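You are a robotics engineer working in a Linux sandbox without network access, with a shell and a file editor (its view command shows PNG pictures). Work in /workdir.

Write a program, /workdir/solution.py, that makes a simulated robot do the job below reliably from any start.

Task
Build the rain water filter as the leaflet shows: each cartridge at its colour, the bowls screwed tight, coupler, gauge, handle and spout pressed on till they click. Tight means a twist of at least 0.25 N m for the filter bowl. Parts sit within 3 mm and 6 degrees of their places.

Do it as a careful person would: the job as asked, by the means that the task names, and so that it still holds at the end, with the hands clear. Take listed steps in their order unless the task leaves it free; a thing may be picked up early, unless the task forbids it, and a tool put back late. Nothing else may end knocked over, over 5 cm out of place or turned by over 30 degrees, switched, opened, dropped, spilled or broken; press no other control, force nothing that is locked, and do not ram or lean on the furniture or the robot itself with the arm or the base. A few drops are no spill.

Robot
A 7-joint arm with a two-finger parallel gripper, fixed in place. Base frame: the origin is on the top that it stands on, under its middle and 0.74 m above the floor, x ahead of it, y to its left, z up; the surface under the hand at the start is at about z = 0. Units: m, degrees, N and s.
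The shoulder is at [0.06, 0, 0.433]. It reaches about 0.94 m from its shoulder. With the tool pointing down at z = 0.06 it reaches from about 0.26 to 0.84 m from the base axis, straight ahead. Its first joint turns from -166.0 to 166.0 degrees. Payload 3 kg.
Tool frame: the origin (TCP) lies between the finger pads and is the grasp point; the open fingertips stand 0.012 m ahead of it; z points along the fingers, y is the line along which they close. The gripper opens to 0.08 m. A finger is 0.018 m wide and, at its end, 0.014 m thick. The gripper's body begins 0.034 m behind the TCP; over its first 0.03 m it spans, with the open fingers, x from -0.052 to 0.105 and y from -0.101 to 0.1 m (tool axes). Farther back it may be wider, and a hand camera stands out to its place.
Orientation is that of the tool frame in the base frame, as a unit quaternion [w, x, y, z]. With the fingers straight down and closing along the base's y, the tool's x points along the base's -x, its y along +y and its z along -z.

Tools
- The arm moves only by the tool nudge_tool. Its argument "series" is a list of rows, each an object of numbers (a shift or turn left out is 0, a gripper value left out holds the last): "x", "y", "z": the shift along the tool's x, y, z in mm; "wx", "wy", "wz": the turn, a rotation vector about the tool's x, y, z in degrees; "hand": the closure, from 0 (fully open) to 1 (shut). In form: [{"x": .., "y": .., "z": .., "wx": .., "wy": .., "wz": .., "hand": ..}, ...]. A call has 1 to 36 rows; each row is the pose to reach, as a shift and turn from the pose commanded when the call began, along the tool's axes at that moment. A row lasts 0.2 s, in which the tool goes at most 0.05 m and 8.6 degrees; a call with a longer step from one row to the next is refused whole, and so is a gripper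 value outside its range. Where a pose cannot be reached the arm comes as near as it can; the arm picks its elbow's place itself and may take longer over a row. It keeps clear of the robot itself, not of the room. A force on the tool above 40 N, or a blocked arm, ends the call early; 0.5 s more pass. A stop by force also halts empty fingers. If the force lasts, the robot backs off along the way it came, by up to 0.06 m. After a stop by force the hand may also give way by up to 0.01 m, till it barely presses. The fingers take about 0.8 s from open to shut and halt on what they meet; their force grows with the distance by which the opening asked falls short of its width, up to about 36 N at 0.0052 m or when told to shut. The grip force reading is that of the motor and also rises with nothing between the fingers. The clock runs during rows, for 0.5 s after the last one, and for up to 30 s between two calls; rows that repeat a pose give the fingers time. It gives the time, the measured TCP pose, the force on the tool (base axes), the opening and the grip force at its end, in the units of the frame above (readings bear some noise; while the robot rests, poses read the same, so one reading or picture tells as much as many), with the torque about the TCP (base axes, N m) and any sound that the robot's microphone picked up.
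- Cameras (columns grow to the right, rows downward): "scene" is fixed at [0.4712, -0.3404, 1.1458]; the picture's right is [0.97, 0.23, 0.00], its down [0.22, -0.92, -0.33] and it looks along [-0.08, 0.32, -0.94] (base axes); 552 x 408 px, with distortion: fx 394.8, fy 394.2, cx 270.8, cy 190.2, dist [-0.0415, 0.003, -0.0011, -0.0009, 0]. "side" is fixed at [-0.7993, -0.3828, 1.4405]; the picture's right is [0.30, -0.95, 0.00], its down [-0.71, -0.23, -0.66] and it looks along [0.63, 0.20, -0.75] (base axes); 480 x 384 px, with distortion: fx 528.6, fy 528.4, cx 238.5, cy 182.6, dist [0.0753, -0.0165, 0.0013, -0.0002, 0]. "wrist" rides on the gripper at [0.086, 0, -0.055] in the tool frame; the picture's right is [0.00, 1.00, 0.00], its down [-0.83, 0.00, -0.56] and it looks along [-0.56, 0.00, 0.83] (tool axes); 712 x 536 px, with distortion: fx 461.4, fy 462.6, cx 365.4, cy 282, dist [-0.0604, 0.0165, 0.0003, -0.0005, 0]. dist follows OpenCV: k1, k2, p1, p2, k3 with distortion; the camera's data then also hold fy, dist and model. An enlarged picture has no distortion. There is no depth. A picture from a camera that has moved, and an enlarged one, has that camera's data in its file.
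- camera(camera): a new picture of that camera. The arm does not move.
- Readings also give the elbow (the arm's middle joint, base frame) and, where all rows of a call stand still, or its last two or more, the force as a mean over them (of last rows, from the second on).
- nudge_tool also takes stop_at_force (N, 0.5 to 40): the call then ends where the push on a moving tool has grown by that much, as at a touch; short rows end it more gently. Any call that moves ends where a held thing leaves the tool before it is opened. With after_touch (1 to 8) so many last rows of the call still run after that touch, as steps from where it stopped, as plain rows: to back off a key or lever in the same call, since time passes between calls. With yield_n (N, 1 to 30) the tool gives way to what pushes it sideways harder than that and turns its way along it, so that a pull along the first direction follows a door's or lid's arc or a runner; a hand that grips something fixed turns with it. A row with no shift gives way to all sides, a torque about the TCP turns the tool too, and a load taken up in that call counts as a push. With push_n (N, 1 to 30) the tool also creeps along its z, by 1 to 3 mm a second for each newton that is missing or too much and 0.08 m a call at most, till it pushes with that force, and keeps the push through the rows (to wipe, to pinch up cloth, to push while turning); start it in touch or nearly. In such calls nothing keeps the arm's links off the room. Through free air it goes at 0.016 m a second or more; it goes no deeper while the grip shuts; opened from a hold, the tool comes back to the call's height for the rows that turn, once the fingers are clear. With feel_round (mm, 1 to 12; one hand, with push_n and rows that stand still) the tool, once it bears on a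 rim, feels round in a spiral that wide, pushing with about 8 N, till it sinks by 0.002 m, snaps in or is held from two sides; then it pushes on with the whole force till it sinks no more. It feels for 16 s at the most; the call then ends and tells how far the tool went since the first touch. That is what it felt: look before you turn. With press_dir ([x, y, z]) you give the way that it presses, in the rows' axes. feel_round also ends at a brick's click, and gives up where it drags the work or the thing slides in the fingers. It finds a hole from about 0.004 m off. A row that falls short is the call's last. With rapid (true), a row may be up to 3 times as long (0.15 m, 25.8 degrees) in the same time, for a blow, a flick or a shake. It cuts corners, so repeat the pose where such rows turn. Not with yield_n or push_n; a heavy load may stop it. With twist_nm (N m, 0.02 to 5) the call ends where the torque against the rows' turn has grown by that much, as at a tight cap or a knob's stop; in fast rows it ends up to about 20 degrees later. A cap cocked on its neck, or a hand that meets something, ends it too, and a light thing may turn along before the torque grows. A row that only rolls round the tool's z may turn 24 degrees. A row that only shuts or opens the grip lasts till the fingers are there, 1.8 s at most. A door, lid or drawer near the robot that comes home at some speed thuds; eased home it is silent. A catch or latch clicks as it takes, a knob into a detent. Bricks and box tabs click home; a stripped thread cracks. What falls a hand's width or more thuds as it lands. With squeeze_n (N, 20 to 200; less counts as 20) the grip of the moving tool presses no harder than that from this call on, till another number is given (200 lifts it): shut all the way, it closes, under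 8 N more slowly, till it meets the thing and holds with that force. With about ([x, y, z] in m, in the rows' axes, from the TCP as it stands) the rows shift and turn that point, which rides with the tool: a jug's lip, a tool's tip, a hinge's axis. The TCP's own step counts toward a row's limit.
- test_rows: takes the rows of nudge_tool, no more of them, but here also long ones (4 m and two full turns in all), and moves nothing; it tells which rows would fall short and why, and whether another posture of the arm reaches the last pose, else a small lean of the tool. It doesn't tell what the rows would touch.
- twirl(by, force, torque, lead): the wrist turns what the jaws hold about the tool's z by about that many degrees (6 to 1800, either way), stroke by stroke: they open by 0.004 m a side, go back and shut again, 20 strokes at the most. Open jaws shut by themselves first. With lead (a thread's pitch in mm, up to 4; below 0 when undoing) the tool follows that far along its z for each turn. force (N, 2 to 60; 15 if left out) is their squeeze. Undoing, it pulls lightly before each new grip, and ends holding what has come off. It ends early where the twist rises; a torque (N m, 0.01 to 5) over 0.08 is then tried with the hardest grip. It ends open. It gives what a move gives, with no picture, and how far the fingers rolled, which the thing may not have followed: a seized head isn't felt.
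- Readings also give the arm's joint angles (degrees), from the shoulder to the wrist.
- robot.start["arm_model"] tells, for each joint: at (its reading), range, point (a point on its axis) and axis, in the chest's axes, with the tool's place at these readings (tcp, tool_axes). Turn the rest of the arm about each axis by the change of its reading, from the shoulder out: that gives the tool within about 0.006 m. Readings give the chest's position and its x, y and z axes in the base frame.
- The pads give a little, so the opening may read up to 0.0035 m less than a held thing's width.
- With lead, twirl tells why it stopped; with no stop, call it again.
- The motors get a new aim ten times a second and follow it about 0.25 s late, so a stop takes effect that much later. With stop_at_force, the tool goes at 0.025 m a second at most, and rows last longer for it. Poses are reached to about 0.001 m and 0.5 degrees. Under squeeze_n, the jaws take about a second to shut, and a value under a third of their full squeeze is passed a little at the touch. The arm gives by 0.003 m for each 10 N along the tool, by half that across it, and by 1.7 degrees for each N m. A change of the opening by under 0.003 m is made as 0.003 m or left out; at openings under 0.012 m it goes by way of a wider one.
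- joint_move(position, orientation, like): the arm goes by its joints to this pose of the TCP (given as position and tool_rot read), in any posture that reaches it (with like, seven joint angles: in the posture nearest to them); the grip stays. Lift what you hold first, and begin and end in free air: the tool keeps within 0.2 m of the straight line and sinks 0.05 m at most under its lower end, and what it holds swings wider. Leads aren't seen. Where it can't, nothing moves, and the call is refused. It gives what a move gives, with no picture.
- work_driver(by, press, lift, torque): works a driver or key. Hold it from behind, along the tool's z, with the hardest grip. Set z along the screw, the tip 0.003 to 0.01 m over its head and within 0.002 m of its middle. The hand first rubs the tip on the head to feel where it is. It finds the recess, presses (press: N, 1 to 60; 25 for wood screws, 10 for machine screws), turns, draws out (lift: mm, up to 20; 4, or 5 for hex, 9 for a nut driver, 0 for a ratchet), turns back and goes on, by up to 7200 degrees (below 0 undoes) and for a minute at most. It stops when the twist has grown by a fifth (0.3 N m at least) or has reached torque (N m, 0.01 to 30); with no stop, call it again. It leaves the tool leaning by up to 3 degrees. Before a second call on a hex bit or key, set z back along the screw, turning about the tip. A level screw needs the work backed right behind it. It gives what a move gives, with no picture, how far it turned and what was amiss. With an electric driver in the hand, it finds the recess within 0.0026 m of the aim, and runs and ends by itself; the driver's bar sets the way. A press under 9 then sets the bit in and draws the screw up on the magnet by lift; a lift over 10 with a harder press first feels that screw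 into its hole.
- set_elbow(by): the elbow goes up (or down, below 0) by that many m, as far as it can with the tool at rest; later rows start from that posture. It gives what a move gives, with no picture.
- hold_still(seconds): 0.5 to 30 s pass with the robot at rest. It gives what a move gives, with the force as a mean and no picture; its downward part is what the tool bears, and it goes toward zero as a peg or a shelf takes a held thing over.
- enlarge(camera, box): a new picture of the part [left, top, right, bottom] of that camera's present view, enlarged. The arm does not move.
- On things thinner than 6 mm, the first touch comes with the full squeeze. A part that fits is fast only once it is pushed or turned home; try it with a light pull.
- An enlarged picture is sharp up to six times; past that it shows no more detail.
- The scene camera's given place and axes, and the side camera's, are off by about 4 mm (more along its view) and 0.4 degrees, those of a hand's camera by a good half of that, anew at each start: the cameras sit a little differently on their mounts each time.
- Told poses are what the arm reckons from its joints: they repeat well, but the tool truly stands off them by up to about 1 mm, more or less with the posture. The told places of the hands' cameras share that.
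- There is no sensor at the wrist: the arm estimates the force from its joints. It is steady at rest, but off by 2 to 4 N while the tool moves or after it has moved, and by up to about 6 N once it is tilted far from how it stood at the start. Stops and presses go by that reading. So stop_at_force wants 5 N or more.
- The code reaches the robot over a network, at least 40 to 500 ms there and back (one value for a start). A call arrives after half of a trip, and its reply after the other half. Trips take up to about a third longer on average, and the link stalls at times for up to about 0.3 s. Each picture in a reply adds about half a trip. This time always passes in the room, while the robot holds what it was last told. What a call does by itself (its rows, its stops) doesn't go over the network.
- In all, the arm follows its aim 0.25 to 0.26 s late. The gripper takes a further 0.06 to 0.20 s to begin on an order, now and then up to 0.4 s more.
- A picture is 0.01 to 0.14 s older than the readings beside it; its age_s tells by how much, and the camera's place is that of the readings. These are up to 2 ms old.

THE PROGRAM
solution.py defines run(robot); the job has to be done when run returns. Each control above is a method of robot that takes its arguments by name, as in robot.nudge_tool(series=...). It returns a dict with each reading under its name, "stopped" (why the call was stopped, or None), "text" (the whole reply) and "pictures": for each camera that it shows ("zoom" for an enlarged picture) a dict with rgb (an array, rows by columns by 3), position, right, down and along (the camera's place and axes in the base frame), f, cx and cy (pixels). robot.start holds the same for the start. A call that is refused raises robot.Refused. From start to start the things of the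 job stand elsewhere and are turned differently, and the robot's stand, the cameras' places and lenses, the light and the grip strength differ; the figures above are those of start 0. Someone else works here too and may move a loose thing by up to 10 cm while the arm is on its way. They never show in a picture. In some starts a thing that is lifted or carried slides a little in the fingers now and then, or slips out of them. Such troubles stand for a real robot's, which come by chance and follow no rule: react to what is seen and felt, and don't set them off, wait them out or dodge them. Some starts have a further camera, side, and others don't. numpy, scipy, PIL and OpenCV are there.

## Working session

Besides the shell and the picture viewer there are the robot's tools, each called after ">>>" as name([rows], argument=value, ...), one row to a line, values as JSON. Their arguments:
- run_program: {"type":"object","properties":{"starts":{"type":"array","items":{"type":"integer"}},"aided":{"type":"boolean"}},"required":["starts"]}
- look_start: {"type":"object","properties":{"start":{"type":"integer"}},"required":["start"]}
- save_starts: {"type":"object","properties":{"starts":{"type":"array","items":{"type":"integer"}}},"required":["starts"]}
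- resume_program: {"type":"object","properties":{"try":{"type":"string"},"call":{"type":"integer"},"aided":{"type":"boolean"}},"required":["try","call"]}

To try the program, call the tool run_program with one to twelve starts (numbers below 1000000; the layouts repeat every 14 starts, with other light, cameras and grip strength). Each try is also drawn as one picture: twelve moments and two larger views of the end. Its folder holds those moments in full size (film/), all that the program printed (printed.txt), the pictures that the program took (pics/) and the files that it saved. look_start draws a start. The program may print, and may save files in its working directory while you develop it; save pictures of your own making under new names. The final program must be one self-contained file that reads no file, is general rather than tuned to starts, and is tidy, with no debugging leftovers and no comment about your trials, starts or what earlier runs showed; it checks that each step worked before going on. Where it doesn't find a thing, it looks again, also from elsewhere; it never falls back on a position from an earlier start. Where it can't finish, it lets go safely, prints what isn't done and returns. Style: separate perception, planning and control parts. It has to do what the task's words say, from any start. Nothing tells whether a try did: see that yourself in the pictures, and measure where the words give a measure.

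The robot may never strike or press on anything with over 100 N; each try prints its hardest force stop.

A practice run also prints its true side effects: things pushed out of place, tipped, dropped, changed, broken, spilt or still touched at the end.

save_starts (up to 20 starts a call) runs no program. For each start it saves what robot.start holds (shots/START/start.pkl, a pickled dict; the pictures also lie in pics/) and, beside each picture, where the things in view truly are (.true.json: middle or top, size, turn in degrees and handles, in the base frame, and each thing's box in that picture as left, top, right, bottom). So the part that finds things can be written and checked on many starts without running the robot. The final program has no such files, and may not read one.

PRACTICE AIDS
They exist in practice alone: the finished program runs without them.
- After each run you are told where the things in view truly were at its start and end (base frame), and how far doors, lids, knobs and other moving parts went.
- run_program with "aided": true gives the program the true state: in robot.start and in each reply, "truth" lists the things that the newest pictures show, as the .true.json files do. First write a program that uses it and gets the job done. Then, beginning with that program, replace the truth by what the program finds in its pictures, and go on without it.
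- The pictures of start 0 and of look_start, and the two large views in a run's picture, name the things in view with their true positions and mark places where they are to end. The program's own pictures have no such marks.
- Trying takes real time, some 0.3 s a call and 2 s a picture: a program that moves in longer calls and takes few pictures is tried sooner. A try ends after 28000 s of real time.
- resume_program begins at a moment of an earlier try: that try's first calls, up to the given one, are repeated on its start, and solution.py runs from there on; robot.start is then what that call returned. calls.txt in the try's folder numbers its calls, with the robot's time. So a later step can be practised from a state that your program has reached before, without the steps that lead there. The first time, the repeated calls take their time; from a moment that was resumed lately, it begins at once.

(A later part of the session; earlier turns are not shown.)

```bash
cd /workdir && cat src/a_geometry.py src/b_solids.py
```

```text
"""Builds the rain water filter of the leaflet with a 7-joint arm and its hand camera.

The file has five parts: geometry, the kit's shapes, perception, planning and control.
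Lengths are metres and angles degrees unless a name says otherwise.
"""
import functools
import itertools
import math

import cv2
import numpy as np
from scipy import ndimage
from scipy.optimize import least_squares
from scipy.spatial.transform import Rotation

# ======================================================================================
# Geometry: poses and the arm's kinematics
# ======================================================================================

X, Y, Z = np.eye(3)


def unit(v):
    v = np.asarray(v, float)
    return v / np.linalg.norm(v, axis=-1, keepdims=True)


def wrap(angle):
    return (angle + 180.0) % 360.0 - 180.0


def heading(angle):
    return np.array([math.cos(math.radians(angle)), math.sin(math.radians(angle)), 0.0])


def bearing(v):
    return math.degrees(math.atan2(v[1], v[0]))


def angle_between(a, b):
    return math.degrees(math.acos(np.clip(unit(a) @ unit(b), -1.0, 1.0)))


def turn(axis, angle):
    return Rotation.from_rotvec(unit(axis) * angle, degrees=True).as_matrix()


def turn_onto(a, b):
    """The least rotation that takes direction a to direction b."""
    axis = np.cross(a, b)
    if np.linalg.norm(axis) < 1e-9:
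        return np.eye(3) if np.dot(a, b) > 0 else turn(axes_about(a)[:, 0], 180.0)
    return turn(axis, angle_between(a, b))


def axes_about(z, x=None):
    """A rotation with the given z axis, and its x axis as near to x as it can be."""
    z = unit(z)
    if x is None:
        x = X if abs(z[0]) < 0.9 else Y
    x = unit(x - z * (z @ x))
    return np.column_stack([x, np.cross(z, x), z])


def rotation_vector(matrix):
    return Rotation.from_matrix(matrix).as_rotvec(degrees=True)


class Pose:
    """A rigid transform: position p and rotation R."""

    def __init__(self, p=(0.0, 0.0, 0.0), R=None):
        self.p = np.array(p, float)
        self.R = np.eye(3) if R is None else np.array(R, float)

    def __matmul__(self, other):
        return Pose(self.p + self.R @ other.p, self.R @ other.R)

    def __call__(self, points):
        return np.asarray(points, float) @ self.R.T + self.p

    @property
    def axis(self):
        return self.R[:, 2]

    def inverse(self):
        return Pose(-self.R.T @ self.p, self.R.T)

    def shifted(self, by):
        return Pose(self.p + by, self.R)

    def ahead(self, by):
        return self.shifted(self.axis * by)

    def turned(self, rotation, about):
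        return Pose(about + rotation @ (self.p - about), rotation @ self.R)

    def towards(self, other, share):
        vector = rotation_vector(self.R.T @ other.R) * share
        return Pose(self.p + (other.p - self.p) * share,
                    self.R @ Rotation.from_rotvec(vector, degrees=True).as_matrix())

    def gap_to(self, other):
        """Distance and angle to another pose."""
        return (float(np.linalg.norm(other.p - self.p)),
                float(np.linalg.norm(rotation_vector(self.R.T @ other.R))))

    def quaternion(self):
        x, y, z, w = Rotation.from_matrix(self.R).as_quat()
        return [float(w), float(x), float(y), float(z)]

    @staticmethod
    def of_reading(reading):
        w, x, y, z = reading["tool_rot"]
        return Pose(reading["position"], Rotation.from_quat([x, y, z, w]).as_matrix())


class Arm:
    """Forward and inverse kinematics, in the joint angles that the readings give."""

    LINKS = [(0.0, 0.0, 0), (0.0, 0.0, -90), (0.0, 0.316, 90), (0.0825, 0.0, 90),
             (-0.0825, 0.384, -90), (0.0, 0.0, 90), (0.088, 0.0, 90)]
    SIGN = np.array([1, 1, 1, -1, 1, -1, 1])
    ZERO = np.array([0, 0, 0, 0, 0, 180, 0])
    FLANGE = Pose((0.0, 0.0, 0.207), np.diag([-1.0, -1.0, 1.0]))

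    def __init__(self, start):
        model = start["arm_model"]
        self.shoulder = np.round(np.add(start["chest position"], model["point"][0]), 3)
        self.low, self.high = np.array(model["range"], float).T

    def _link_turn(self, index, radians):
        twist = math.radians(self.LINKS[index][2])
        ct, st = round(math.cos(twist)), round(math.sin(twist))
        c, s = np.cos(radians), np.sin(radians)
        rows = [c, -s, 0 * c, s * ct, c * ct, 0 * c - st, s * st, c * st, 0 * c + ct]
        return np.stack(rows, -1).reshape(np.shape(radians) + (3, 3))

    def frames(self, q):
        """Origins (n, 8, 3) and rotations (n, 8, 3, 3) of the seven links and the tool."""
        angles = np.radians(np.atleast_2d(q) * self.SIGN + self.ZERO)
        p = np.tile(self.shoulder, (len(angles), 1))
        R = np.tile(np.eye(3), (len(angles), 1, 1))
        origins, rotations = [], []
        for index, (across, along, _) in enumerate(self.LINKS):
            p = p + R[:, :, 0] * across
            R = R @ self._link_turn(index, angles[:, index])
            p = p + R[:, :, 2] * along
            origins.append(p)
            rotations.append(R)
        origins.append(p + R @ self.FLANGE.p)
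        rotations.append(R @ self.FLANGE.R)
        return np.stack(origins, 1), np.stack(rotations, 1)

    def tool(self, q):
        origins, rotations = self.frames(q)
        return Pose(origins[0, -1], rotations[0, -1])

    def margin(self, q):
        """Degrees to the nearest joint limit."""
        return np.minimum(q - self.low, self.high - q).min(axis=-1)

    def postures(self, pose, step=2.0):
        """All postures (n, 7) that reach a tool pose, for a sweep of the last joint."""
        flange = pose @ self.FLANGE.inverse()
        q7 = np.tile(np.radians(np.arange(self.low[6], self.high[6], step)), 4)
        branch6 = np.repeat([1.0, -1.0, 1.0, -1.0], len(q7) // 4)
        branch2 = np.repeat([1.0, 1.0, -1.0, -1.0], len(q7) // 4)
        R6 = flange.R @ np.swapaxes(self._link_turn(6, q7), 1, 2)
        back = self.shoulder - (flange.p - R6[:, :, 0] * self.LINKS[6][0])
        upper, fore, offset = self.LINKS[2][1], self.LINKS[4][1], self.LINKS[3][0]
        a, b = math.hypot(upper, offset), math.hypot(fore, offset)
        with np.errstate(invalid="ignore"):
            bend = np.arccos(((back ** 2).sum(1) - a * a - b * b) / (2 * a * b))
            q4 = -bend - math.atan2(offset, upper) - math.atan2(offset, fore)
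            side = offset - offset * np.cos(q4) - upper * np.sin(q4)
            down = offset * np.sin(q4) - upper * np.cos(q4) - fore
            back6 = np.einsum("nij,ni->nj", R6, back)
            q6 = (np.arctan2(back6[:, 0], back6[:, 1])
                  + branch6 * np.arccos(down / np.hypot(back6[:, 0], back6[:, 1])))
        R5 = R6 @ np.swapaxes(self._link_turn(5, q6), 1, 2)
        back5 = np.einsum("nij,ni->nj", R5, back)
        q5 = np.arctan2(-back5[:, 1] / side, back5[:, 0] / side)
        R3 = R5 @ np.swapaxes(self._link_turn(3, q4) @ self._link_turn(4, q5), 1, 2)
        q2 = branch2 * np.arccos(np.clip(R3[:, 2, 2], -1, 1))
        q1 = np.arctan2(branch2 * R3[:, 1, 2], branch2 * R3[:, 0, 2])
        q3 = np.arctan2(branch2 * R3[:, 2, 1], -branch2 * R3[:, 2, 0])
        q = (np.degrees(np.column_stack([q1, q2, q3, q4, q5, q6, q7])) - self.ZERO) * self.SIGN
        q[:, :6] = wrap(q[:, :6])
        q = q[np.isfinite(q).all(1)]
        return q[self.margin(q) > 0]

    def follow(self, q, pose):
        """The posture that the least joint motion from q brings to a pose, or None."""
        q = np.array(q, float)
        for _ in range(30):
            origins, rotations = self.frames(q)
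            p, R = origins[0, -1], rotations[0, -1]
            error = np.concatenate([pose.p - p, 0.3 * np.radians(rotation_vector(pose.R @ R.T))])
            if np.linalg.norm(error) < 2e-4:
                return q
            axes = rotations[0, :7, :, 2] * self.SIGN[:, None]
            jacobian = np.vstack([np.cross(axes, p - origins[0, :7]).T, 0.3 * axes.T])
            change = jacobian.T @ np.linalg.solve(jacobian @ jacobian.T + 1e-5 * np.eye(6), error)
            q = np.clip(q + np.degrees(change) / max(1.0, np.abs(change).max() / 0.2),
                        self.low, self.high)
        return None


# ======================================================================================
# Shapes: solids that know their surface, their distance field and their visible edges
# ======================================================================================

PLAIN, GLASS, BLUE, GREEN, RED, BRASS, WOOD, TABLE = range(8)


def line_points(a, b, spacing):
    """Points along a line, with its direction at each."""
    count = max(2, int(np.linalg.norm(b - a) / spacing))
    share = (np.arange(count)[:, None] + 0.5) / count
    return a + (b - a) * share, np.tile(unit(b - a), (count, 1))


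def steps(start, end, spacing):
    """Evenly spaced values or points from start to end, both included."""
    return np.linspace(start, end, int(np.linalg.norm(np.subtract(end, start)) / spacing) + 2)


def circle(radius, spacing):
    """Level unit vectors, about a spacing apart on a circle."""
    angle = np.linspace(0, 2 * np.pi, max(8, int(2 * np.pi * radius / spacing)), False)
    return np.column_stack([np.cos(angle), np.sin(angle), 0 * angle])


def joined(pieces):
    return tuple(np.concatenate(arrays) for arrays in zip(*pieces))


class Lathe:
    """A solid of revolution about an upright axis; its outline is given as (r, z) in mm."""

    CELL = 0.00025

    def __init__(self, outline, paint=PLAIN, at=(0, 0, 0), smooth=()):
        self.outline = np.array(outline, float) / 1000
        self.paint, self.at = paint, np.array(at, float) / 1000
        self.smooth = smooth  # corners of the outline that show no edge
        self.radius = self.outline[:, 0].max()
        self.bottom, self.top = self.outline[:, 1].min(), self.outline[:, 1].max()
        self.bounds = self.at + [[-self.radius, -self.radius, self.bottom],
                                 [self.radius, self.radius, self.top]]
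        self.sides = [(a, b) for a, b in zip(self.outline, np.roll(self.outline, -1, 0)) if a[0] or b[0]]

    def _field(self):
        r, z = np.meshgrid(np.arange(0, self.radius + 2 * self.CELL, self.CELL),
                           np.arange(self.bottom - self.CELL, self.top + 2 * self.CELL, self.CELL))
        nearest, inside = np.full(r.shape, 1.0), np.zeros(r.shape, bool)
        for (r0, z0), (r1, z1) in self.sides:
            share = np.clip(((r - r0) * (r1 - r0) + (z - z0) * (z1 - z0))
                            / ((r1 - r0) ** 2 + (z1 - z0) ** 2), 0, 1)
            nearest = np.minimum(nearest, np.hypot(r - r0 - share * (r1 - r0), z - z0 - share * (z1 - z0)))
            if z0 != z1:
                inside ^= ((z0 > z) != (z1 > z)) & (r < r0 + (z - z0) * (r1 - r0) / (z1 - z0))
        return np.where(inside, -nearest, nearest)

    def distance(self, points):
        local = points - self.at
        column = np.hypot(local[..., 0], local[..., 1]) / self.CELL
        row = (local[..., 2] - self.bottom) / self.CELL + 1
        near_column = np.minimum(column, self._field.shape[1] - 1)
        near_row = np.clip(row, 0, self._field.shape[0] - 1)
        field = self._field[(near_row + 0.5).astype(int), (near_column + 0.5).astype(int)]
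        beyond = np.hypot(column - near_column, row - near_row) * self.CELL
        return np.where(beyond > 0, np.hypot(field, beyond), field)

    def surface(self, spacing):
        pieces = []
        for a, b in self.sides:
            along = unit(b - a)
            for r, z in steps(a, b, spacing)[:-1]:
                out = circle(r, spacing)[:None if r else 1]
                pieces.append((self.at + out * r + Z * z, out * along[1] - Z * along[0]))
        return joined(pieces)

    def edges(self, eye, spacing):
        eye = eye - self.at
        found = []
        for index, (r, z) in enumerate(self.outline):
            if r > 0 and index not in self.smooth:
                out = circle(r, spacing)
                found.append((out * r + Z * z, np.cross(Z, out)))
        for (r0, z0), (r1, z1) in self.sides:
            if z1 - z0 < 0.0015 or min(r0, r1) == 0:
                continue
            cosine = (r0 + (r1 - r0) / (z1 - z0) * (eye[2] - z0)) / max(np.hypot(*eye[:2]), 1e-6)
            for side in (-1, 1) if abs(cosine) < 1 else ():
                out = heading(bearing(eye) + side * math.degrees(math.acos(cosine)))
                found.append(line_points(out * r0 + Z * z0, out * r1 + Z * z1, spacing))
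        return [(points + self.at, tangents) for points, tangents in found]


class Block:
    """A box between two corners (mm), with edges rounded to the given radius."""

    def __init__(self, low, high, paint=PLAIN, rounding=0.0):
        self.bounds = np.sort(np.array([low, high], float), axis=0) / 1000
        self.paint, self.rounding = paint, rounding / 1000
        self.centre = self.bounds.mean(0)
        self.half = (self.bounds[1] - self.bounds[0]) / 2 - self.rounding

    def distance(self, points):
        beyond = np.abs(points - self.centre) - self.half
        outside = np.maximum(beyond, 0)
        return np.sqrt((outside * outside).sum(-1)) + np.minimum(beyond.max(-1), 0) - self.rounding

    def surface(self, spacing):
        pieces = []
        for axis, end in itertools.product(range(3), (0, 1)):
            lines = [steps(low, high, spacing) for low, high in self.bounds.T]
            lines[axis] = self.bounds[end, axis]
            points = np.stack(np.meshgrid(*lines), -1).reshape(-1, 3)
            pieces.append((points, np.tile(np.eye(3)[axis] * (2 * end - 1), (len(points), 1))))
        return joined(pieces)

    def edges(self, eye, spacing):
        found = []
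        for along, signs in itertools.product(range(3), itertools.product((-1, 1), repeat=2)):
            out = np.insert(np.array(signs, float), along, 0.0)
            way = np.eye(3)[along]
            middle = self.centre + out * self.half
            normal = unit(np.cross(way, eye - middle))
            normal *= np.sign(normal @ out)
            if (normal * out < 0).any():
                if self.rounding > 0:
                    continue
                normal = unit(out)
            middle = middle + normal * self.rounding
            found.append(line_points(middle - way * self.half, middle + way * self.half, spacing))
        return found


class Rod:
    """A straight round rod between two points (mm)."""

    def __init__(self, start, end, radius, paint=PLAIN):
        self.start, self.end = np.array([start, end], float) / 1000
        self.radius, self.paint = radius / 1000, paint
        self.bounds = np.sort([self.start, self.end], axis=0) + [[-self.radius], [self.radius]]

    def distance(self, points):
        span = self.end - self.start
        share = np.clip((points - self.start) @ span / (span @ span), 0, 1)
        return np.linalg.norm(points - self.start - share[..., None] * span, axis=-1) - self.radius

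    def surface(self, spacing):
        out = circle(self.radius, spacing) @ axes_about(self.end - self.start).T
        return joined([(middle + out * self.radius, out) for middle in steps(self.start, self.end, spacing)])

    def edges(self, eye, spacing):
        out = unit(np.cross(self.end - self.start, eye - self.start)) * self.radius
        return [line_points(self.start + side, self.end + side, spacing) for side in (out, -out)]


class Leaning:
    """A solid that is given in a frame of its own."""

    def __init__(self, solid, pose):
        self.solid, self.pose, self.paint = solid, pose, solid.paint
        corners = pose(list(itertools.product(*solid.bounds.T)))
        self.bounds = np.array([corners.min(0), corners.max(0)])

    def distance(self, points):
        return self.solid.distance(self.pose.inverse()(points))

    def surface(self, spacing):
        points, normals = self.solid.surface(spacing)
        return self.pose(points), normals @ self.pose.R.T

    def edges(self, eye, spacing):
        return [(self.pose(points), tangents @ self.pose.R.T)
                for points, tangents in self.solid.edges(self.pose.inverse()(eye), spacing)]


class Shape:
    """A rigid body: solids whose edges are looked for, and solids that are only in the way."""

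    def __init__(self, *seen, unseen=()):
        self.seen, self.solids = list(seen), list(seen) + list(unseen)
        corners = np.concatenate([solid.bounds for solid in self.solids])
        self.bounds = np.array([corners.min(0), corners.max(0)])
        self.centre, self.corners = self.bounds.mean(0), np.array(list(itertools.product(*self.bounds.T)))
        self.size = np.linalg.norm(self.bounds[1] - self.centre)

    def distance(self, points):
        return np.min([solid.distance(points) for solid in self.solids], axis=0)

    @functools.cache
    def surface(self, spacing):
        """Points on the outside, with the normal and the paint at each."""
        pieces = [(*solid.surface(spacing), solid.paint) for solid in self.solids]
        points, normals, paints = joined([(p, n, np.full(len(p), paint)) for p, n, paint in pieces])
        bare = self.distance(points + 0.001 * normals) > 0
        return points[bare], normals[bare], paints[bare]

    def points(self, spacing):
        return self.surface(spacing)[0]

    def hulls(self):
        """For each solid, its paint and some points that span it."""
        return [(solid.paint, solid.surface(np.ptp(solid.bounds, axis=0).max() / 6)[0]) for solid in self.solids]

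    def edges(self, eye, spacing):
        return joined([edge for solid in self.seen for edge in solid.edges(eye, spacing)])

    def hides(self, points, eye, skin=-0.0003):
        """Which of the points lie behind this body for the eye (all in the body's frame)."""
        hidden = np.zeros(len(points), bool)
        rays = eye - points
        rays[np.abs(rays) < 1e-9] = 1e-9
        for solid in self.solids:
            grown = solid.bounds + np.array([[-1], [1]]) * max(skin, 0)
            cuts = (grown[:, None] - points) / rays
            enter, leave = np.maximum(cuts.min(0).max(1), 0), np.minimum(cuts.max(0).min(1), 1)
            crossing = np.flatnonzero((enter < leave) & ~hidden)
            if len(crossing):
                share = enter[crossing, None] + np.outer((leave - enter)[crossing], np.linspace(0, 1, 40) ** 1.5)
                samples = points[crossing, None] + share[..., None] * rays[crossing, None]
                hidden[crossing] = solid.distance(samples).min(1) < skin
        return hidden
```

```bash
cd /workdir && cat src/c_kit.py src/h_plan.py
```

```text
# ======================================================================================
# The kit and the robot, as shapes (mm)
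# ======================================================================================

def cylinder(radius, bottom, top, paint=PLAIN, at=(0, 0, 0)):
    return Lathe([(0, bottom), (radius, bottom), (radius, top), (0, top)], paint, at)


def tube(inner, outer, bottom, top, paint=PLAIN, at=(0, 0, 0), smooth=()):
    return Lathe([(inner, bottom), (outer, bottom), (outer, top), (inner, top)], paint, at, smooth)


def at_mm(place):
    return (1000 * place[0], 1000 * place[1], 0)


class Kind:
    """A sort of thing: its shape and the ways in which it can rest on a level top.

    A rest is a turn about x and then about y, the usual one first. The symmetry tells in how many
    turns about z the thing is the same. The stem is the length by which it sinks into a hole.
    """

    def __init__(self, name, shape, paint, rests=((0, 0),), symmetry=24, stem=0.0):
        self.name, self.shape, self.paint, self.stem = name, shape, paint, stem
        self.twins = [Pose(R=turn(Z, 360 * k / symmetry)) for k in range(symmetry)]
        self.round = all(isinstance(solid, Lathe) for solid in shape.solids)
        outside = shape.points(shape.size / 20)
        rotations = [turn(Y, about_y) @ turn(X, about_x) for about_x, about_y in rests]
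        self.rests = [Pose(-Z * (outside @ R[2]).min(), R) for R in rotations]


class Thing:
    """Something on the table, where it was last seen. A part that is built in is fixed."""

    def __init__(self, kind, pose, fixed=False):
        self.kind, self.pose, self.fixed = kind, pose, fixed

    @property
    def centre(self):
        return self.pose(self.kind.shape.centre)

    @property
    def body(self):
        return self.kind.shape, self.pose


# The manifold's x runs to its inlet, its y to the side with the colour labels.
DECK, BOSS_TOP, SPIGOT_TOP = 0.040, 0.058, 0.076
BOSS_X = (0.095, 0.0, -0.095)
INLET, GAUGE_PORT = (0.180, -0.028), (0.180, 0.028)
TAP_STEM, SPOUT_PORT = (-0.168, -0.030), (-0.182, 0.026)
LABEL_Y = 0.0435
GREEN_ARC = 138.0  # where the green arc lies on the dial of the gauge
THREAD_PITCH_MM = 3.0

BOSSES = [Lathe([(0, 40), (24, 40), (24, 56), (23, 58), (7.4, 58), (7.4, 72), (5.8, 76), (0, 76)],
                at=at_mm((x, 0)), smooth=(1, 2)) for x in BOSS_X]
LABELS = [Block((1000 * x - 22, 37, 39.9), (1000 * x + 22, 50, 40.1)) for x in BOSS_X]
INLET_PIPE = Lathe([(6.5, 50), (10.55, 50), (10.55, 68.7), (9.4, 72), (6.5, 72)], BRASS, at_mm(INLET), (0, 2))
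GAUGE_SOCKET = tube(5.5, 11, 40, 58, BLUE, at_mm(GAUGE_PORT), (0,))
SPOUT_SOCKET = tube(6.5, 12, 40, 62, BLUE, at_mm(SPOUT_PORT), (0,))
BLADE = Block((-172.5, -32.5, 51), (-163.5, -27.5, 64), BRASS, 0.7)
MANIFOLD = Kind("manifold", Shape(
    *BOSSES, *LABELS, INLET_PIPE, GAUGE_SOCKET, SPOUT_SOCKET, BLADE,
    unseen=[Block((-220, -55, 0), (220, 55, 39.7), rounding=4), Block((-242, -11, 0), (242, 11, 7)),
            cylinder(15, 40, 50, BRASS, at_mm(INLET)), cylinder(11, 40, 52, BRASS, at_mm(TAP_STEM))]),
    PLAIN, symmetry=1)

# A part's origin is the middle of its foot, its z its axis as it is built in.
SEAL = Kind("seal", Shape(tube(25.1, 29.7, 0, 4.5, RED)), RED)
CARTRIDGE = Kind("cartridge", Shape(tube(9, 18.8, 0, 90)), PLAIN, [(0, 0), (0, 90)])
PLUG = Kind("plug", Shape(
    Lathe([(0, 0), (6.5, 0), (8, 2), (8, 10), (17.5, 10), (17.5, 13), (7, 14), (7, 27), (6, 28), (0, 28)],
          BLUE, smooth=(2, 3))), BLUE, [(0, 0), (0, 41), (0, 127), (0, 180)], stem=0.010)
STRAINER = Kind("strainer", Shape(
    Lathe([(0, 0), (5, 0), (6, 2), (6, 10), (9.8, 10), (9.8, 12), (6.15, 12), (6.15, 26), (3.9, 28), (0, 28)],
          smooth=(2, 3))), PLAIN, [(0, 0), (0, 65), (0, 104)], stem=0.010)
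BOWL = Kind("bowl", Shape(
    tube(24.6, 29.3, 0, 17, BLUE, smooth=(3,)),
    Lathe([(24.6, 17), (28.2, 17), (28.2, 125), (22, 130), (0, 130), (0, 126), (24.6, 124)], GLASS,
          smooth=(0, 1, 3, 6))), GLASS, [(0, 0), (0, 90), (0, 180)])
COUPLER = Kind("coupler", Shape(
    Lathe([(11, 0), (15.9, 0), (15.9, 19), (14.7, 21), (14.7, 47), (7.45, 51), (6.2, 57), (7.45, 57), (6.2, 65),
           (7.45, 65), (5.8, 73), (0, 73), (0, 42), (11, 42)], GREEN, smooth=(0, 2, 3, 6, 8, 13))),
    GREEN, [(0, 0), (0, 90)])
GAUGE = Kind("gauge", Shape(
    Lathe([(0, 23), (20, 23), (20, 38), (17.7, 38), (0, 38)]),
    Lathe([(0, 0), (5, 0), (5, 16), (9, 16), (9, 23), (0, 23)], BRASS)),
    PLAIN, [(0, 57), (0, 90), (0, 180), (0, 0)], symmetry=1, stem=0.016)
HANDLE = Kind("handle", Shape(
    Block((-23, -4.4, 16), (23, 4.4, 32), BLUE, 2), Block((-10, -8, 0), (10, 8, 16.5), BLUE, 0.7)),
    BLUE, [(0, 0), (90, 0), (103, 0), (180, 0), (0, 51)], symmetry=2)
NECK = [(0, 0, 44), (0, 0, 125), (0.8, 0, 132), (4, 0, 139.5), (11, 0, 147), (20, 0, 151.3), (30, 0, 152.3),
        (40, 0, 151.3), (49, 0, 147), (56, 0, 139.5), (59.2, 0, 132), (60, 0, 125), (60, 0, 117)]
SPOUT = Kind("spout", Shape(
    Lathe([(0, 0), (6, 0), (6, 18), (11, 18), (11, 42), (4.8, 46), (0, 46)]),
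    *[Rod(start, end, 4.8) for start, end in zip(NECK, NECK[1:])]),
    PLAIN, [(93.5, 0), (-93.5, 0)], symmetry=1, stem=0.018)

PARTS = {BOWL: 3, SEAL: 3, COUPLER: 1, PLUG: 3, CARTRIDGE: 3, GAUGE: 1, HANDLE: 1, SPOUT: 1, STRAINER: 1}
# Where the fingers may pinch a part: the ends of the line between the pads, the width there,
# the turns about z of the closing direction (0 is along y), and a cost.
GRIPS = {
    SEAL: [((0, 27.2, 0.5), (0, 27.2, 4.5), 4.6, [0], 0.0)],
    CARTRIDGE: [((0, 0, 60), (0, 0, 90), 37.6, [0], 0.0), ((0, 0, 25), (0, 0, 60), 37.6, [0], 0.4)],
    PLUG: [((0, 0, 15), (0, 0, 28), 14, [0], 0.0), ((0, 0, 10), (0, 0, 13), 35, [0], 1.5)],
    STRAINER: [((0, 0, 13), (0, 0, 26), 12.3, [0], 0.0), ((0, 0, 10), (0, 0, 12), 19.6, [0], 2.5)],
    BOWL: [((0, 0, 97), (0, 0, 125), 58.6, [0], 0.0), ((0, 0, 50), (0, 0, 85), 58.6, [0], 0.0),
           ((0, 0, 2), (0, 0, 20), 58.6, [0], 0.5)],
    COUPLER: [((0, 0, 28), (0, 0, 47), 29.4, [0], 0.0), ((0, 0, 2), (0, 0, 19), 31.8, [0], 1.5)],
    GAUGE: [((0, 0, 24), (0, 0, 38), 40, range(0, 360, 15), 0.0)],
    HANDLE: [((x, 0, 18), (x, 0, 32), 8.8, [0], abs(x) / 10) for x in (0, -7, 7, -14, 14)]
    + [((0, 0, 18), (0, 0, 32), 46, [90], 0.5)],
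    SPOUT: [((0, 0, 120), (4, 0, 139.5), 9.6, [0, 180], 0.0), ((0, 0, 60), (0, 0, 100), 9.6, [0, 90, 180, 270], 0.3),
            ((0, 0, 22), (0, 0, 42), 22, [0, 90, 180, 270], 0.3)]}
SEAT_PITCH = {SEAL: 0, BOWL: 0}  # these go on only with the fingers straight down

# The furniture of the job: the block of fittings, the seals' rack and the leaflet's board.
HOLDER_TOP, HOLDER_PITCH = 0.025, 0.062
HOLDER = Kind("block of fittings", Shape(Block((-93, -93, 0), (93, 93, 25), WOOD)), WOOD, symmetry=4)
RACK_TOP = 0.016
RACK = Kind("rack", Shape(Block((-140, -29, 0), (140, 29, 7), WOOD), Block((-141, -8, 7), (141, 8, 16), WOOD)),
            WOOD, symmetry=2)
BOARD = Kind("leaflet", Shape(
    Leaning(Block((-210, -2, 0), (210, 0, 300)), Pose((0, 0.097, 0.001), turn(X, 30))),
    unseen=[Block((-210, -97, 0), (210, 95, 2)), Leaning(Block((-128, -12, 0), (128, 0, 262)), Pose((0, -0.075, 0), turn(X, -5)))]),
    PLAIN, symmetry=1)

# The robot's stand in the base frame, its hand in the tool's frame, and balls round its links.
STAND = Kind("stand", Shape(
    Block((-190, -134, 0), (146, 215, 100)), cylinder(45, 100, 120, at=(-160, 165, 0)),
    Block((-95, -95, 100), (60, 95, 200)), cylinder(62, 100, 500, at=(60, 0, 0)),
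    Lathe([(0, 100), (85, 100), (75, 130), (62, 240), (0, 240)], at=(60, 0, 0))), PLAIN, symmetry=1)
POLE = np.array([-0.16, 0.165])
JAW_RANGE, FINGER_TIP = 0.08, 0.012
HAND = Shape(Block((-21, -102, -112), (21, 102, -34)), Block((-52, -17, -85), (-21, 17, -48)),
             Block((77, -15, -82), (110, 15, -50)), Rod((25, 0, -95), (85, 0, -72), 12),
             cylinder(44, -170, -108), Block((-28, -88, -150), (28, 0, -112)))
CAMERA = Pose((0.0856, 0.0, -0.0536), np.column_stack([Y, unit([-0.827, 0, -0.562]), unit([-0.562, 0, 0.827])]))
ARM_BALLS = [  # link, middle, radius
    (2, (0, 0, -80), 60), (2, (80, 40, 0), 65), (3, (0, 0, 40), 65), (3, (-80, 80, 0), 62),
    (4, (0, 0, -220), 60), (4, (0, 50, -170), 50), (4, (0, 80, -120), 36), (4, (0, 85, -70), 36),
    (4, (0, 70, 0), 58), (5, (0, 0, 0), 56), (5, (85, 30, 0), 54), (5, (85, -10, 0), 52)]


@functools.cache
def fingers(gap_mm):
    """The two fingers at an opening, in the tool's frame."""
    return Shape(*[Block((-width, side * (gap_mm / 2 + inner), back), (width, side * (gap_mm / 2 + outer), front))
                   for side in (-1, 1) for width, inner, outer, back, front
                   in ((9, 0, 15, -6, 12), (11, 8, 19, -14, -6), (12, 10, 25, -34, -14))])


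# ======================================================================================
# Planning: free space, grasps, postures and routes
# ======================================================================================

class Space:
    """The tops of all things as height maps, grown sideways by a few margins."""

    CELL, CORNER, CELLS = 0.002, np.array([-0.6, -1.2]), (1200, 1000)
    MARGINS = np.array([0.002, 0.004, 0.008, 0.014, 0.024, 0.036])

    def __init__(self, scene, but=None):
        heights = np.zeros(self.CELLS, np.float32)
        if scene.table is not None:  # far beyond the table's edge, anything may stand
            heights[:] = 2.0
            cv2.fillConvexPoly(heights, np.int32(self.cells(scene.table)[::-1]).T, 0.0)
            cv2.circle(heights, self.cells(np.zeros(3))[::-1], int(0.64 / self.CELL), 0.0, -1)
        cv2.circle(heights, self.cells(POLE)[::-1], int(0.05 / self.CELL), 2.0, -1)
        for thing in scene.things:
            if thing is not but:
                points = thing.pose(thing.kind.shape.points(0.0014))
                np.maximum.at(heights, self.cells(points), points[:, 2])
        self.maps = []
        for growth in np.diff(self.MARGINS, prepend=0):
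            size = 2 * round(growth / self.CELL) + 1
            heights = cv2.dilate(heights, cv2.getStructuringElement(cv2.MORPH_ELLIPSE, (size, size)))
            self.maps.append(heights)

    def cells(self, points):
        return tuple(np.clip((points[..., axis] - self.CORNER[axis]) / self.CELL + 0.5, 0,
                             self.CELLS[1 - axis] - 1).astype(np.int32) for axis in (1, 0))

    def sunk(self, points, level):
        """How deep the deepest of some points (..., n, 3) lies in the things, grown by a margin."""
        return (self.maps[level][self.cells(points)] - points[..., 2]).max(-1)

    def room(self, points, above=1.0):
        """The greatest margin that sets of points (m, n, 3) keep sideways, and a share of it above things."""
        cells, room = self.cells(points), np.zeros(len(points))
        free = np.arange(len(points))
        for heights, margin in zip(self.maps, self.MARGINS):
            free = free[(points[free, :, 2] - heights[cells[0][free], cells[1][free]]).min(1) > above * margin]
            room[free] = margin
        return room


def placed(points, R, p):
    """Points (n, 3) at each of many poses: (m, n, 3)."""
    return np.float32(points) @ np.float32(R).transpose(0, 2, 1) + np.float32(p)[:, None]


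class Grasp:
    """A way to hold a part: the tool's pose in the part's frame, and the width between the fingers."""

    def __init__(self, pose, width, cost=0.0):
        self.pose, self.width, self.cost = pose, width, cost
        self.opening = min(width + 0.008 + 0.1 * width, JAW_RANGE)
        self.pitch = angle_between(pose.axis, -Z)


@functools.cache
def grasps(kind):
    """The grasps of a part: its grips at every pitch at which the hand stays clear of it."""
    found, hand = [], HAND.points(0.008)
    for (start, end, width, closings, grip_cost), pitch in itertools.product(GRIPS[kind], range(-165, 181, 15)):
        line = np.linspace(start, end, 15) / 1000
        length = np.linalg.norm(line[-1] - line[0])
        tips = fingers(round(width + 1.5)).points(0.002)
        for closing, back in itertools.product(closings, (0.0, 0.003, 0.006, 0.010)):
            R = turn(Z, closing) @ turn(Y, 180 + pitch)
            options = []
            for middle in line:
                pose = Pose(middle, R).ahead(-back)
                x, _, z = pose.inverse()(line).T
                pinched = length * ((np.abs(x) < 0.008) & (z > -0.005) & (z < FINGER_TIP)).mean()
                off_centre = np.linalg.norm(middle - line.mean(0))
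                if pinched > min(0.006, 0.6 * length):
                    options.append((grip_cost + 1 - pinched / min(length, 0.016) + 20 * off_centre + 25 * back, pose))
            for cost, pose in sorted(options, key=lambda option: option[0]):
                if kind.shape.distance(pose(tips)).min() > 0.0003 and kind.shape.distance(pose(hand)).min() > 0.003:
                    found.append(Grasp(pose, width / 1000, cost))
                    break
    return found


class Station:
    """A tool pose among the things, with a way down to it from a posture in free air."""

    def __init__(self, way, posture, cost):
        self.way, self.posture, self.cost = way, posture, cost  # the way's last pose is the lowest

    @property
    def tool(self):
        return self.way[-1]


class Transfer:
    """One pick and one place of a part with the same grasp."""

    def __init__(self, grasp, pick, place, goal):
        self.grasp, self.pick, self.place, self.goal = grasp, pick, place, goal
        self.cost = grasp.cost + pick.cost + place.cost


class Planner:
    """Chooses grasps, postures and routes in the scene as it is now. The part in question is no obstacle."""

    def __init__(self, arm, scene, part=None):
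        self.arm, self.scene, self.part, self.space = arm, scene, part, Space(scene, part)
        self.random = scene.random
        ball = unit(np.array([v for v in itertools.product((-1, -0.4, 0, 0.4, 1), repeat=3) if max(map(abs, v)) == 1]))
        self.ball = ball[ball[:, 2] < 0.1][::2]

    def arm_room(self, q):
        """The room that the links keep from the things, and the hand from the upper arm, in postures (n, 7)."""
        origins, rotations = self.arm.frames(q)
        points = np.concatenate([(origins[:, link] + rotations[:, link] @ np.array(middle) / 1000)[:, None]
                                 + self.ball * radius / 1000 for link, middle, radius in ARM_BALLS], axis=1)
        hand = placed(HAND.points(0.04), rotations[:, -1], origins[:, -1]) - self.arm.shoulder
        upper = unit(origins[:, 2] - self.arm.shoulder)[:, None]
        along = np.clip((hand * upper).sum(-1, keepdims=True), 0, 0.3)
        return np.minimum(self.space.room(points), np.linalg.norm(hand - along * upper, axis=-1).min(1) - 0.07)

    def posture_costs(self, q):
        """Low for an upright elbow, a plain wrist, and joints well inside their ranges."""
        straight_wrist = np.maximum(1 - np.abs(q[:, 5]) / 20, 0) * np.abs(np.sin(np.radians(q[:, 4])))
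        return ((np.abs(q[:, 2]) + np.abs(q[:, 4])) / 150 + np.maximum(12 - self.arm.margin(q), 0) ** 2 / 60
                + np.maximum(50 - q[:, 3], 0) ** 2 / 200 + np.maximum(-45 - q[:, 1], 0) / 20 + straight_wrist)

    def hand_costs(self, R, p, gap):
        """What tilt and narrowness cost at tool poses; infinite where the hand does not fit."""
        costs = 1.2 * (1 + R[:, 2, 2]) + 0.006 * np.degrees(np.arccos(np.clip(-R[:, 2, 2], -1, 1)))
        costs += np.where((R[:, 2, 2] > 0.1) | (np.abs(R[:, 2, 1]) > 0.3), np.inf, 3 * np.abs(R[:, 2, 1]))
        for shape, spacing, above, least in ((fingers(round(1000 * gap)), 0.004, 0.0, 0.002), (HAND, 0.008, 0.7, 0.004)):
            some = np.flatnonzero(costs < np.inf)
            room = self.space.room(placed(shape.points(spacing), R[some], p[some]), above)
            costs[some] += np.where(room < least, np.inf, 0.005 / np.maximum(room, least) - 0.005 / Space.MARGINS[-1])
        return costs

    def trace(self, q, way):
        """The postures along a way of tool poses that begins at q; None if the arm cannot follow it."""
        postures = [q]
        for start, end in zip(way, way[1:]):
            distance, angle = start.gap_to(end)
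            for share in steps(0, 1, 1 / max(distance / 0.03, angle / 10, 0.5))[1:]:
                postures.append(self.arm.follow(postures[-1], start.towards(end, share)))
                if postures[-1] is None or np.abs(postures[-1] - postures[-2]).max() > 25:
                    return None
        postures = np.array(postures)
        return postures if self.arm.margin(postures).min() > 3 and self.arm_room(postures).min() > 0.003 else None

    def way_up(self, tool, gap, body):
        """Tool poses from among the things up to free air, with the part (shape, pose) held or left; or None."""
        shape, pose = body
        hand = np.concatenate([fingers(round(1000 * gap)).points(0.003), HAND.points(0.008)])
        for back in (0.0, 0.04):
            clear = tool.ahead(-back)
            sweep = np.concatenate([clear(hand) + Z * lift for lift in (0.004, 0.01, 0.02, 0.035, 0.05)])
            if shape.distance(pose.inverse()(sweep)).min() > 0.0003 and self.space.sunk(clear(hand), 0) < 0:
                rise = max(0.08 - back / 2, self.space.sunk(pose(shape.points(0.008)), 3) + 0.025)
                return [tool] + [clear] * (back > 0) + [clear.shifted(Z * min(rise, 0.17))]
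        return None

    def station(self, tool, gap, body, cost=0.0, near=None):
        """The best posture for a tool pose at a part, as a station; None if there is none."""
        postures = self.arm.postures(tool, 4.0)
        costs = self.posture_costs(postures) + (0 if near is None else np.abs(postures - near).max(1) / 100)
        way = len(postures) and self.way_up(tool, gap, body)
        if not way:
            return None
        some = np.argsort(costs)[:40]
        room = self.arm_room(postures[some])
        costs = costs[some] + np.where(room < 0.004, np.inf, 0.008 / np.maximum(room, 0.004) - 0.008 / Space.MARGINS[-1])
        for index in np.argsort(costs)[:12:3]:
            traced = self.trace(postures[some[index]], way) if costs[index] < np.inf else None
            if traced is not None:
                return Station(way[::-1], traced[-1], cost + max(costs[index], self.posture_costs(traced).max()))
        return None

    def options(self, grasp, poses):
        """(cost, tool, pose of the part) for a grasp at each of some poses where the hand fits, cheapest first."""
        tools = [pose @ grasp.pose for pose in poses]
        R, p = np.array([tool.R for tool in tools]), np.array([tool.p for tool in tools])
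        costs = self.hand_costs(R, p, grasp.opening)
        wrist = np.linalg.norm(p - R[:, :, 2] * self.arm.FLANGE.p[2] - self.arm.shoulder, axis=1)
        costs[wrist > 0.81] = np.inf
        return [(costs[index], tools[index], poses[index]) for index in np.argsort(costs) if costs[index] < np.inf]

    def best_station(self, grasp, options, limit=np.inf, near=None):
        """The cheapest station among some options, and the part's pose at it."""
        best = (None, None)
        for cost, tool, pose in options:
            if cost + 0.05 < limit:
                station = self.station(tool, grasp.opening, (self.part.kind.shape, pose), cost, near)
                if station and station.cost < limit:
                    best, limit = (station, pose), station.cost
        return best

    def transfer(self, start, goals, pitch=180.0, limit=12.0):
        """The cheapest transfer of the part from a pose to one of some poses, or None."""
        kind = self.part.kind
        starts, ranked = [start @ twin for twin in kind.twins], []
        for grasp in grasps(kind):
            picks = self.options(grasp, starts) if grasp.pitch <= pitch + 1 else []
            places = picks and self.options(grasp, goals)
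            if places:
                ranked.append((grasp.cost + picks[0][0] + places[0][0], grasp, picks, places))
        best = None
        for least, grasp, picks, places in sorted(ranked, key=lambda entry: entry[0]):
            if least + 0.2 > limit:
                break
            pick, _ = self.best_station(grasp, picks, limit - grasp.cost - places[0][0])
            place, goal = self.best_station(grasp, places, limit - grasp.cost - pick.cost) if pick else (None, None)
            if place:
                best = Transfer(grasp, pick, place, goal)
                limit = best.cost
        return best

    def free_spots(self, count=3):
        """Places on the table, within easy reach, with the most room about them."""
        taken = np.uint8(self.space.maps[0] < 0.001)
        outside = np.zeros_like(taken)
        cv2.fillConvexPoly(outside, np.int32(self.space.cells(self.scene.table)[::-1]).T, 1)
        room = cv2.distanceTransform(taken & outside, cv2.DIST_L2, 5)[::5, ::5] * Space.CELL
        spots = np.dstack([*np.indices(room.shape)[::-1] * 5 * Space.CELL + Space.CORNER[:, None, None], 0 * room])
        merit = np.minimum(room, 0.13) - 0.5 * np.abs(np.linalg.norm((spots - self.arm.shoulder)[..., :2], axis=-1) - 0.5)
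        merit -= 0.05 * np.linalg.norm(spots - self.part.centre, axis=-1) + (room < self.part.kind.shape.size + 0.01)
        chosen = []
        while len(chosen) < count and merit.max() > -0.5:
            chosen.append(spots.reshape(-1, 3)[merit.argmax()])
            merit[np.linalg.norm(spots - chosen[-1], axis=-1) < 0.12] = -1.0
        return chosen

    def next_transfer(self, seat):
        """The transfer to make now: to the seat if that is easy, else to a rest on the table that leads there."""
        kind = self.part.kind
        seats = [seat @ twin for twin in kind.twins]
        best = self.transfer(self.part.pose, seats, SEAT_PITCH.get(kind, 90))
        limit, spots = best.cost if best else 20.0, self.free_spots()
        rests = [rest for rest in kind.rests if rest.axis[2] > self.part.pose.axis[2] - 0.1]
        for rest, spot in itertools.product(sorted(rests, key=lambda rest: -rest.axis[2]), spots):
            if limit < 4.0:
                break
            goals = [Pose(spot, turn(Z, yaw)) @ rest.shifted(-rest.R @ kind.shape.centre * (1, 1, 0)) for yaw in range(0, 360, 15)]
            if kind.round and rest.axis[2] < 0.99:
                goals = [goal @ twin for goal in goals[::2] for twin in kind.twins[::6]]
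            first = self.transfer(self.part.pose, goals, limit=limit - 2.0)
            then = first and self.transfer(first.goal, seats, SEAT_PITCH.get(kind, 90))
            if first and (then or rest.axis[2] > self.part.pose.axis[2] + 0.1):
                cost = first.cost + 1.5 + (then.cost if then else 8.0)
                if cost < limit:
                    best, limit = first, cost
                if then:
                    break
        return best
```

```bash
cd /workdir && cat src/d_view.py src/e_fit.py
```

```text
# ======================================================================================
# Perception: pictures, finding things by their colours and fitting them to their edges
# ======================================================================================

class View:
    """An undistorted picture with its camera. The mount corrects the camera's told place."""

    # How warm (red against blue) and how green each paint looks under neutral light.
    TINTS = {PLAIN: (0.02, 0.0), GLASS: (-0.24, 0.0), BLUE: (-0.85, -0.06), GREEN: (-0.2, 0.3), RED: (0.85, -0.2),
             BRASS: (1.05, 0.2), WOOD: (0.56, 0.06), TABLE: (0.42, -0.01)}

    def __init__(self, picture, mount=None, cast=(0.05, -0.005), hand=()):
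        self.rgb = np.asarray(picture["rgb"], np.uint8)
        axes = np.column_stack([picture["right"], picture["down"], picture["along"]])
        self.told = Pose(picture["position"], Rotation.from_matrix(axes).as_matrix())
        self.focal = np.array([picture["f"], picture.get("fy", picture["f"])])
        self.middle = np.array([picture["cx"], picture["cy"]])
        self.size = np.array(self.rgb.shape[1::-1])
        self.hand = list(hand)  # (shape, pose) of the fingers
        self.adjust(mount or Pose(), cast)

    def adjust(self, mount, cast):
        self.pose, self.cast = self.told @ mount, np.array(cast)
        self._paints, self._gradients = None, {}

    def project(self, points):
        local = (points - self.pose.p) @ self.pose.R
        return local[..., :2] / np.maximum(local[..., 2:], 0.01) * self.focal + self.middle

    def contains(self, pixels, border=0.0):
        return ((pixels >= border) & (pixels <= self.size - 1 - border)).all(-1)

    def rays(self, pixels):
        return np.column_stack([(pixels - self.middle) / self.focal, np.ones(len(pixels))]) @ self.pose.R.T

    def at_height(self, pixels, z):
        """Where the rays of these pixels meet a level plane."""
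        rays = self.rays(pixels)
        return self.pose.p + rays * ((z - self.pose.p[2]) / np.minimum(rays[:, 2], -1e-3))[:, None]

    def pixel_size(self, point):
        return np.linalg.norm(point - self.pose.p) / self.focal[0]

    def cells(self, pixels):
        """Rows and columns of pixels, and which of them lie in the picture."""
        column, row = np.moveaxis(np.clip(pixels + 0.5, 0, self.size - 1).astype(np.int32), -1, 0)
        return row, column, self.contains(pixels)

    def tints(self):
        red, green, blue = np.moveaxis(np.log(cv2.GaussianBlur(self.rgb.astype(np.float32), (0, 0), 0.7) + 8), -1, 0)
        return np.dstack([red - blue, green - (red + blue) / 2])

    @property
    def paints(self):
        """For each paint, how likely it is at each pixel (0 to 255)."""
        if self._paints is None:
            warm, green = np.moveaxis(self.tints() - self.cast.astype(np.float32), -1, 0)
            fit = np.array([-((warm - w) / 0.14) ** 2 - ((green - g) / 0.045) ** 2
                            for w, g in map(self.TINTS.get, range(len(self.TINTS)))])
            odds = np.exp(fit - fit.max(0))
            self._paints = (255 * odds / odds.sum(0)).astype(np.uint8)
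        return self._paints

    def visible(self, points, screens=()):
        """Which points are in the picture and not behind the fingers or another (shape, pose)."""
        seen = self.contains(self.project(points), 4)
        for shape, pose in [*self.hand, *screens]:
            back = pose.inverse()
            seen[seen] = ~shape.hides(back(points[seen]), back(self.pose.p), 0.001)
        return seen

    def outline(self, shape, pose, screens=()):
        """The edge points of a shape that this view shows, their pixels, and their normals in the picture."""
        eye, scale = pose.inverse()(self.pose.p), self.pixel_size(pose(shape.centre))
        points, tangents = shape.edges(eye, max(5 * scale, min(shape.size / 40, 0.002)))
        keep = self.visible(pose(points), screens)
        keep[keep] = ~shape.hides(points[keep], eye)
        points, tangents = pose(points[keep]), tangents[keep] @ pose.R.T
        pixels = self.project(points)
        along = self.project(points + scale * tangents) - pixels
        keep = np.linalg.norm(along, axis=1) > 0.15
        return points[keep], pixels[keep], unit(along[keep])[:, ::-1] * [1, -1]

    def tone(self):
        return np.sqrt(cv2.GaussianBlur(self.rgb.astype(np.float32), (0, 0), 0.7) / 255 + 0.02)

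    def edge_profiles(self, pixels, normals, reach):
        """Edge strength across each edge point, for offsets from -reach to reach pixels."""
        if len(pixels) == 0:
            return np.zeros((0, 2 * reach + 1))
        offsets = np.arange(-reach - 1, reach + 2)
        line = pixels[:, None] + offsets[:, None] * normals[:, None]
        tangents = normals[:, None, ::-1] * [1, -1]
        tone = sum(cv2.remap(self.tone, (line + side * tangents).astype(np.float32), None,
                             cv2.INTER_LINEAR, borderMode=cv2.BORDER_REPLICATE) for side in (-1.5, 0, 1.5)) / 3
        step = tone[:, 2:] - tone[:, :-2]
        grey = step.mean(-1, keepdims=True)
        return np.sqrt(grey[..., 0] ** 2 + 2 * ((step - grey) ** 2).sum(-1))

    def edge_strength(self, pixels, normals, blur):
        """Strength of edges with the given normals within about blur pixels of the pixels (h, n, 2)."""
        blur = max(round(blur * 2) / 2, 0.5)
        if blur not in self._gradients:
            dx, dy = (cv2.Sobel(self.tone, cv2.CV_32F, *order) / 4 for order in ((1, 0), (0, 1)))
            dx, dy = (1.4 * d - 0.85 * d.mean(-1, keepdims=True) for d in (dx, dy))
            tensor = np.dstack([(dx * dx - dy * dy).sum(-1), 2 * (dx * dy).sum(-1)])
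            tensor /= np.sqrt(np.linalg.norm(tensor, axis=-1, keepdims=True)) + 0.01
            self._gradients[blur] = cv2.GaussianBlur(tensor, (0, 0), blur) * np.sqrt(max(blur, 1))
        tensor = cv2.remap(self._gradients[blur], pixels.astype(np.float32), None, cv2.INTER_LINEAR)
        nx, ny = normals.T
        return np.maximum(tensor[..., 0] * (nx * nx - ny * ny) + tensor[..., 1] * 2 * nx * ny, 0)


class Fit:
    """A fitted pose and the share of its edges that the pictures bear out."""

    def __init__(self, pose, support):
        self.pose, self.support = pose, support


class Sighting:
    """How far the edges in a view lie from those of a shape at some pose (metres, at the shape)."""

    FAINT = 0.02  # edge strength that counts half

    def __init__(self, view, shape, pose, screens, window):
        self.points, pixels, normals = view.outline(shape, pose, screens)
        scale = view.pixel_size(pose(shape.centre))
        sigma = max(window / scale, 0.8)
        reach = int(2.5 * sigma) + 2
        profile = view.edge_profiles(pixels, normals, reach)
        middle = profile[:, 1:-1]
        peak = (middle >= profile[:, :-2]) & (middle > profile[:, 2:])
        merit = peak * middle / (middle + 3 * self.FAINT) * np.exp(-0.5 * (np.arange(1 - reach, reach) / sigma) ** 2)
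        rows, pick = np.arange(len(pixels)), merit.argmax(1) + 1
        before, top, after = (profile[rows, pick + k] for k in (-1, 0, 1))
        fraction = np.clip(0.5 * (after - before) / np.maximum(2 * top - before - after, 1e-6), -0.5, 0.5)
        self.miss, self.sigma = (pick - reach + fraction) * scale, sigma * scale
        self.strength = (merit.max(1) > 0) * top ** 2 / (top ** 2 + self.FAINT ** 2)
        self.slope = np.column_stack([((view.project(self.points + 1e-4 * way) - pixels) * normals).sum(1)
                                      for way in np.eye(3)]) * scale / 1e-4

    def jacobian(self, frame):
        """How the edges move for shifts along, and turns about, the axes of a frame."""
        return np.hstack([self.slope @ frame.R, np.cross(self.points - frame.p, self.slope) @ frame.R])

    def trust(self, moved):
        return self.strength * np.exp(-0.5 * ((self.miss - moved) / self.sigma) ** 2)


def doubt(shifts, turns):
    """Six spreads, from those of three shifts and of three turns in degrees. Zero holds one fast."""
    return np.concatenate([np.broadcast_to(shifts, 3), np.radians(np.broadcast_to(turns, 3))]) + 1e-9


def best_step(sightings, jacobians, offset, spread):
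    """The robust least-squares step that meets the edges, for an offset that has a known spread."""
    step = np.zeros(len(offset))
    for _ in range(4):
        information, pull = np.eye(len(offset)), -offset / spread
        for sighting, jacobian in zip(sightings, jacobians):
            weight = sighting.trust(jacobian @ step) * min(1.0, 60 / max(len(jacobian), 1)) / (0.6 * sighting.sigma) ** 2
            scaled = jacobian * spread
            information += scaled.T @ (scaled * weight[:, None])
            pull += scaled.T @ (sighting.miss * weight)
        step = np.linalg.solve(information, pull) * spread
    return step


def moved(pose, frame, offset):
    """A pose after three shifts along, and three turns (radians) about, the axes of a frame."""
    return pose.turned(Rotation.from_rotvec(frame.R @ offset[3:]).as_matrix(), frame.p).shifted(frame.R @ offset[:3])


class EdgeFitter:
    """Moves a shape till its edges lie on those of some views.

    The spread is the doubt of the first guess, in a frame: by default the base's axes at the shape's middle.
    The screens are (shape, pose) pairs that may hide it.
    """

    def __init__(self, views, shape, guess, spread, frame=None, screens=()):
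        self.shape, self.guess, self.spread, self.screens = shape, guess, spread, screens
        self.frame = frame or Pose(guess(shape.centre))
        self.views = [view for view in views if view.contains(view.project(guess(shape.corners))).any()
                      or view.contains(view.project(guess(shape.centre)))]

    def search(self, tries):
        """The offset, within the spread, at which the most edges are met: a shrinking random search."""
        random = np.random.default_rng(0)
        best, width = np.zeros(6), 1.6 * self.spread
        for blur in (0.0012, 0.0008, 0.0005):
            pose = moved(self.guess, self.frame, best)
            offsets = np.vstack([np.zeros(6), random.uniform(-1.3, 1.3, (tries, 6)) * width])
            turns = Rotation.from_rotvec(offsets[:, 3:] @ self.frame.R.T).as_matrix()
            pivot = self.frame(best[:3])
            score = -0.006 * (((best + offsets) / self.spread) ** 2)[:, self.spread > 1e-8].sum(1)
            for view in self.views:
                points, _, normals = view.outline(self.shape, pose, self.screens)
                if len(points) < 8:
                    continue
                some = random.permutation(len(points))[:250]
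                shifted = (points[some] - pivot) @ turns.transpose(0, 2, 1) + self.frame(best[:3] + offsets[:, None, :3])
                strength = view.edge_strength(view.project(shifted), normals[some], blur / view.pixel_size(pose.p))
                score += (strength / (strength + Sighting.FAINT)).mean(1) / len(self.views)
            best, width = best + offsets[score.argmax()], width * 0.33
        return best

    def refine(self, offset, windows=(0.0008, 0.0005, 0.0003, 0.0002)):
        for window in windows:
            pose = moved(self.guess, self.frame, offset)
            sightings = [Sighting(view, self.shape, pose, self.screens, window) for view in self.views]
            count = sum(len(sighting.miss) for sighting in sightings)
            if count < 12:
                return Fit(pose, 0.0)
            jacobians = [sighting.jacobian(Pose(self.frame(offset[:3]), self.frame.R)) for sighting in sightings]
            step = best_step(sightings, jacobians, offset, self.spread)
            offset = offset + step
        met = sum(sighting.trust(jacobian @ step).sum() for sighting, jacobian in zip(sightings, jacobians))
        unscreened = sum(len(view.outline(self.shape, pose)[0]) for view in self.views) if self.screens else 0
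        return Fit(moved(self.guess, self.frame, offset), met / (max(count, 0.6 * unscreened) + 6))

    def run(self, tries=1500):
        """The better of a fit from the guess and one from a search about it."""
        fits = [self.refine(np.zeros(6))] + ([self.refine(self.search(tries))] if tries else [])
        return max(fits, key=lambda fit: fit.support)


def fit_mount(views, things, spread):
    """Corrects the views' cameras alike, together with some things that stand level; returns the correction."""
    spread = np.concatenate([spread] + [doubt((0.005, 0.005, 0.0003), (0, 0, 2))] * len(things))
    offset, cameras, guesses = np.zeros(len(spread)), [view.pose for view in views], [thing.pose for thing in things]
    for window in (0.004, 0.003, 0.002, 0.0015, 0.001, 0.0007, 0.0005, 0.0003, 0.0002):
        sightings, jacobians = [], []
        for view, (index, thing) in itertools.product(views, enumerate(things, 1)):
            screens = [other.body for other in things if other is not thing]
            sightings.append(Sighting(view, *thing.body, screens, window))
            jacobians.append(np.zeros((len(sightings[-1].miss), len(spread))))
            jacobians[-1][:, :6] = -sightings[-1].jacobian(view.pose)
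            jacobians[-1][:, 6 * index:6 * index + 6] = sightings[-1].jacobian(Pose(thing.pose.p))
        offset += best_step(sightings, jacobians, offset, spread)
        correction = moved(Pose(), Pose(), offset[:6])
        for view, camera in zip(views, cameras):
            view.pose = camera @ correction
        for thing, guess, own in zip(things, guesses, offset[6:].reshape(-1, 6)):
            thing.pose = moved(guess, Pose(guess.p), own)
    return correction
```

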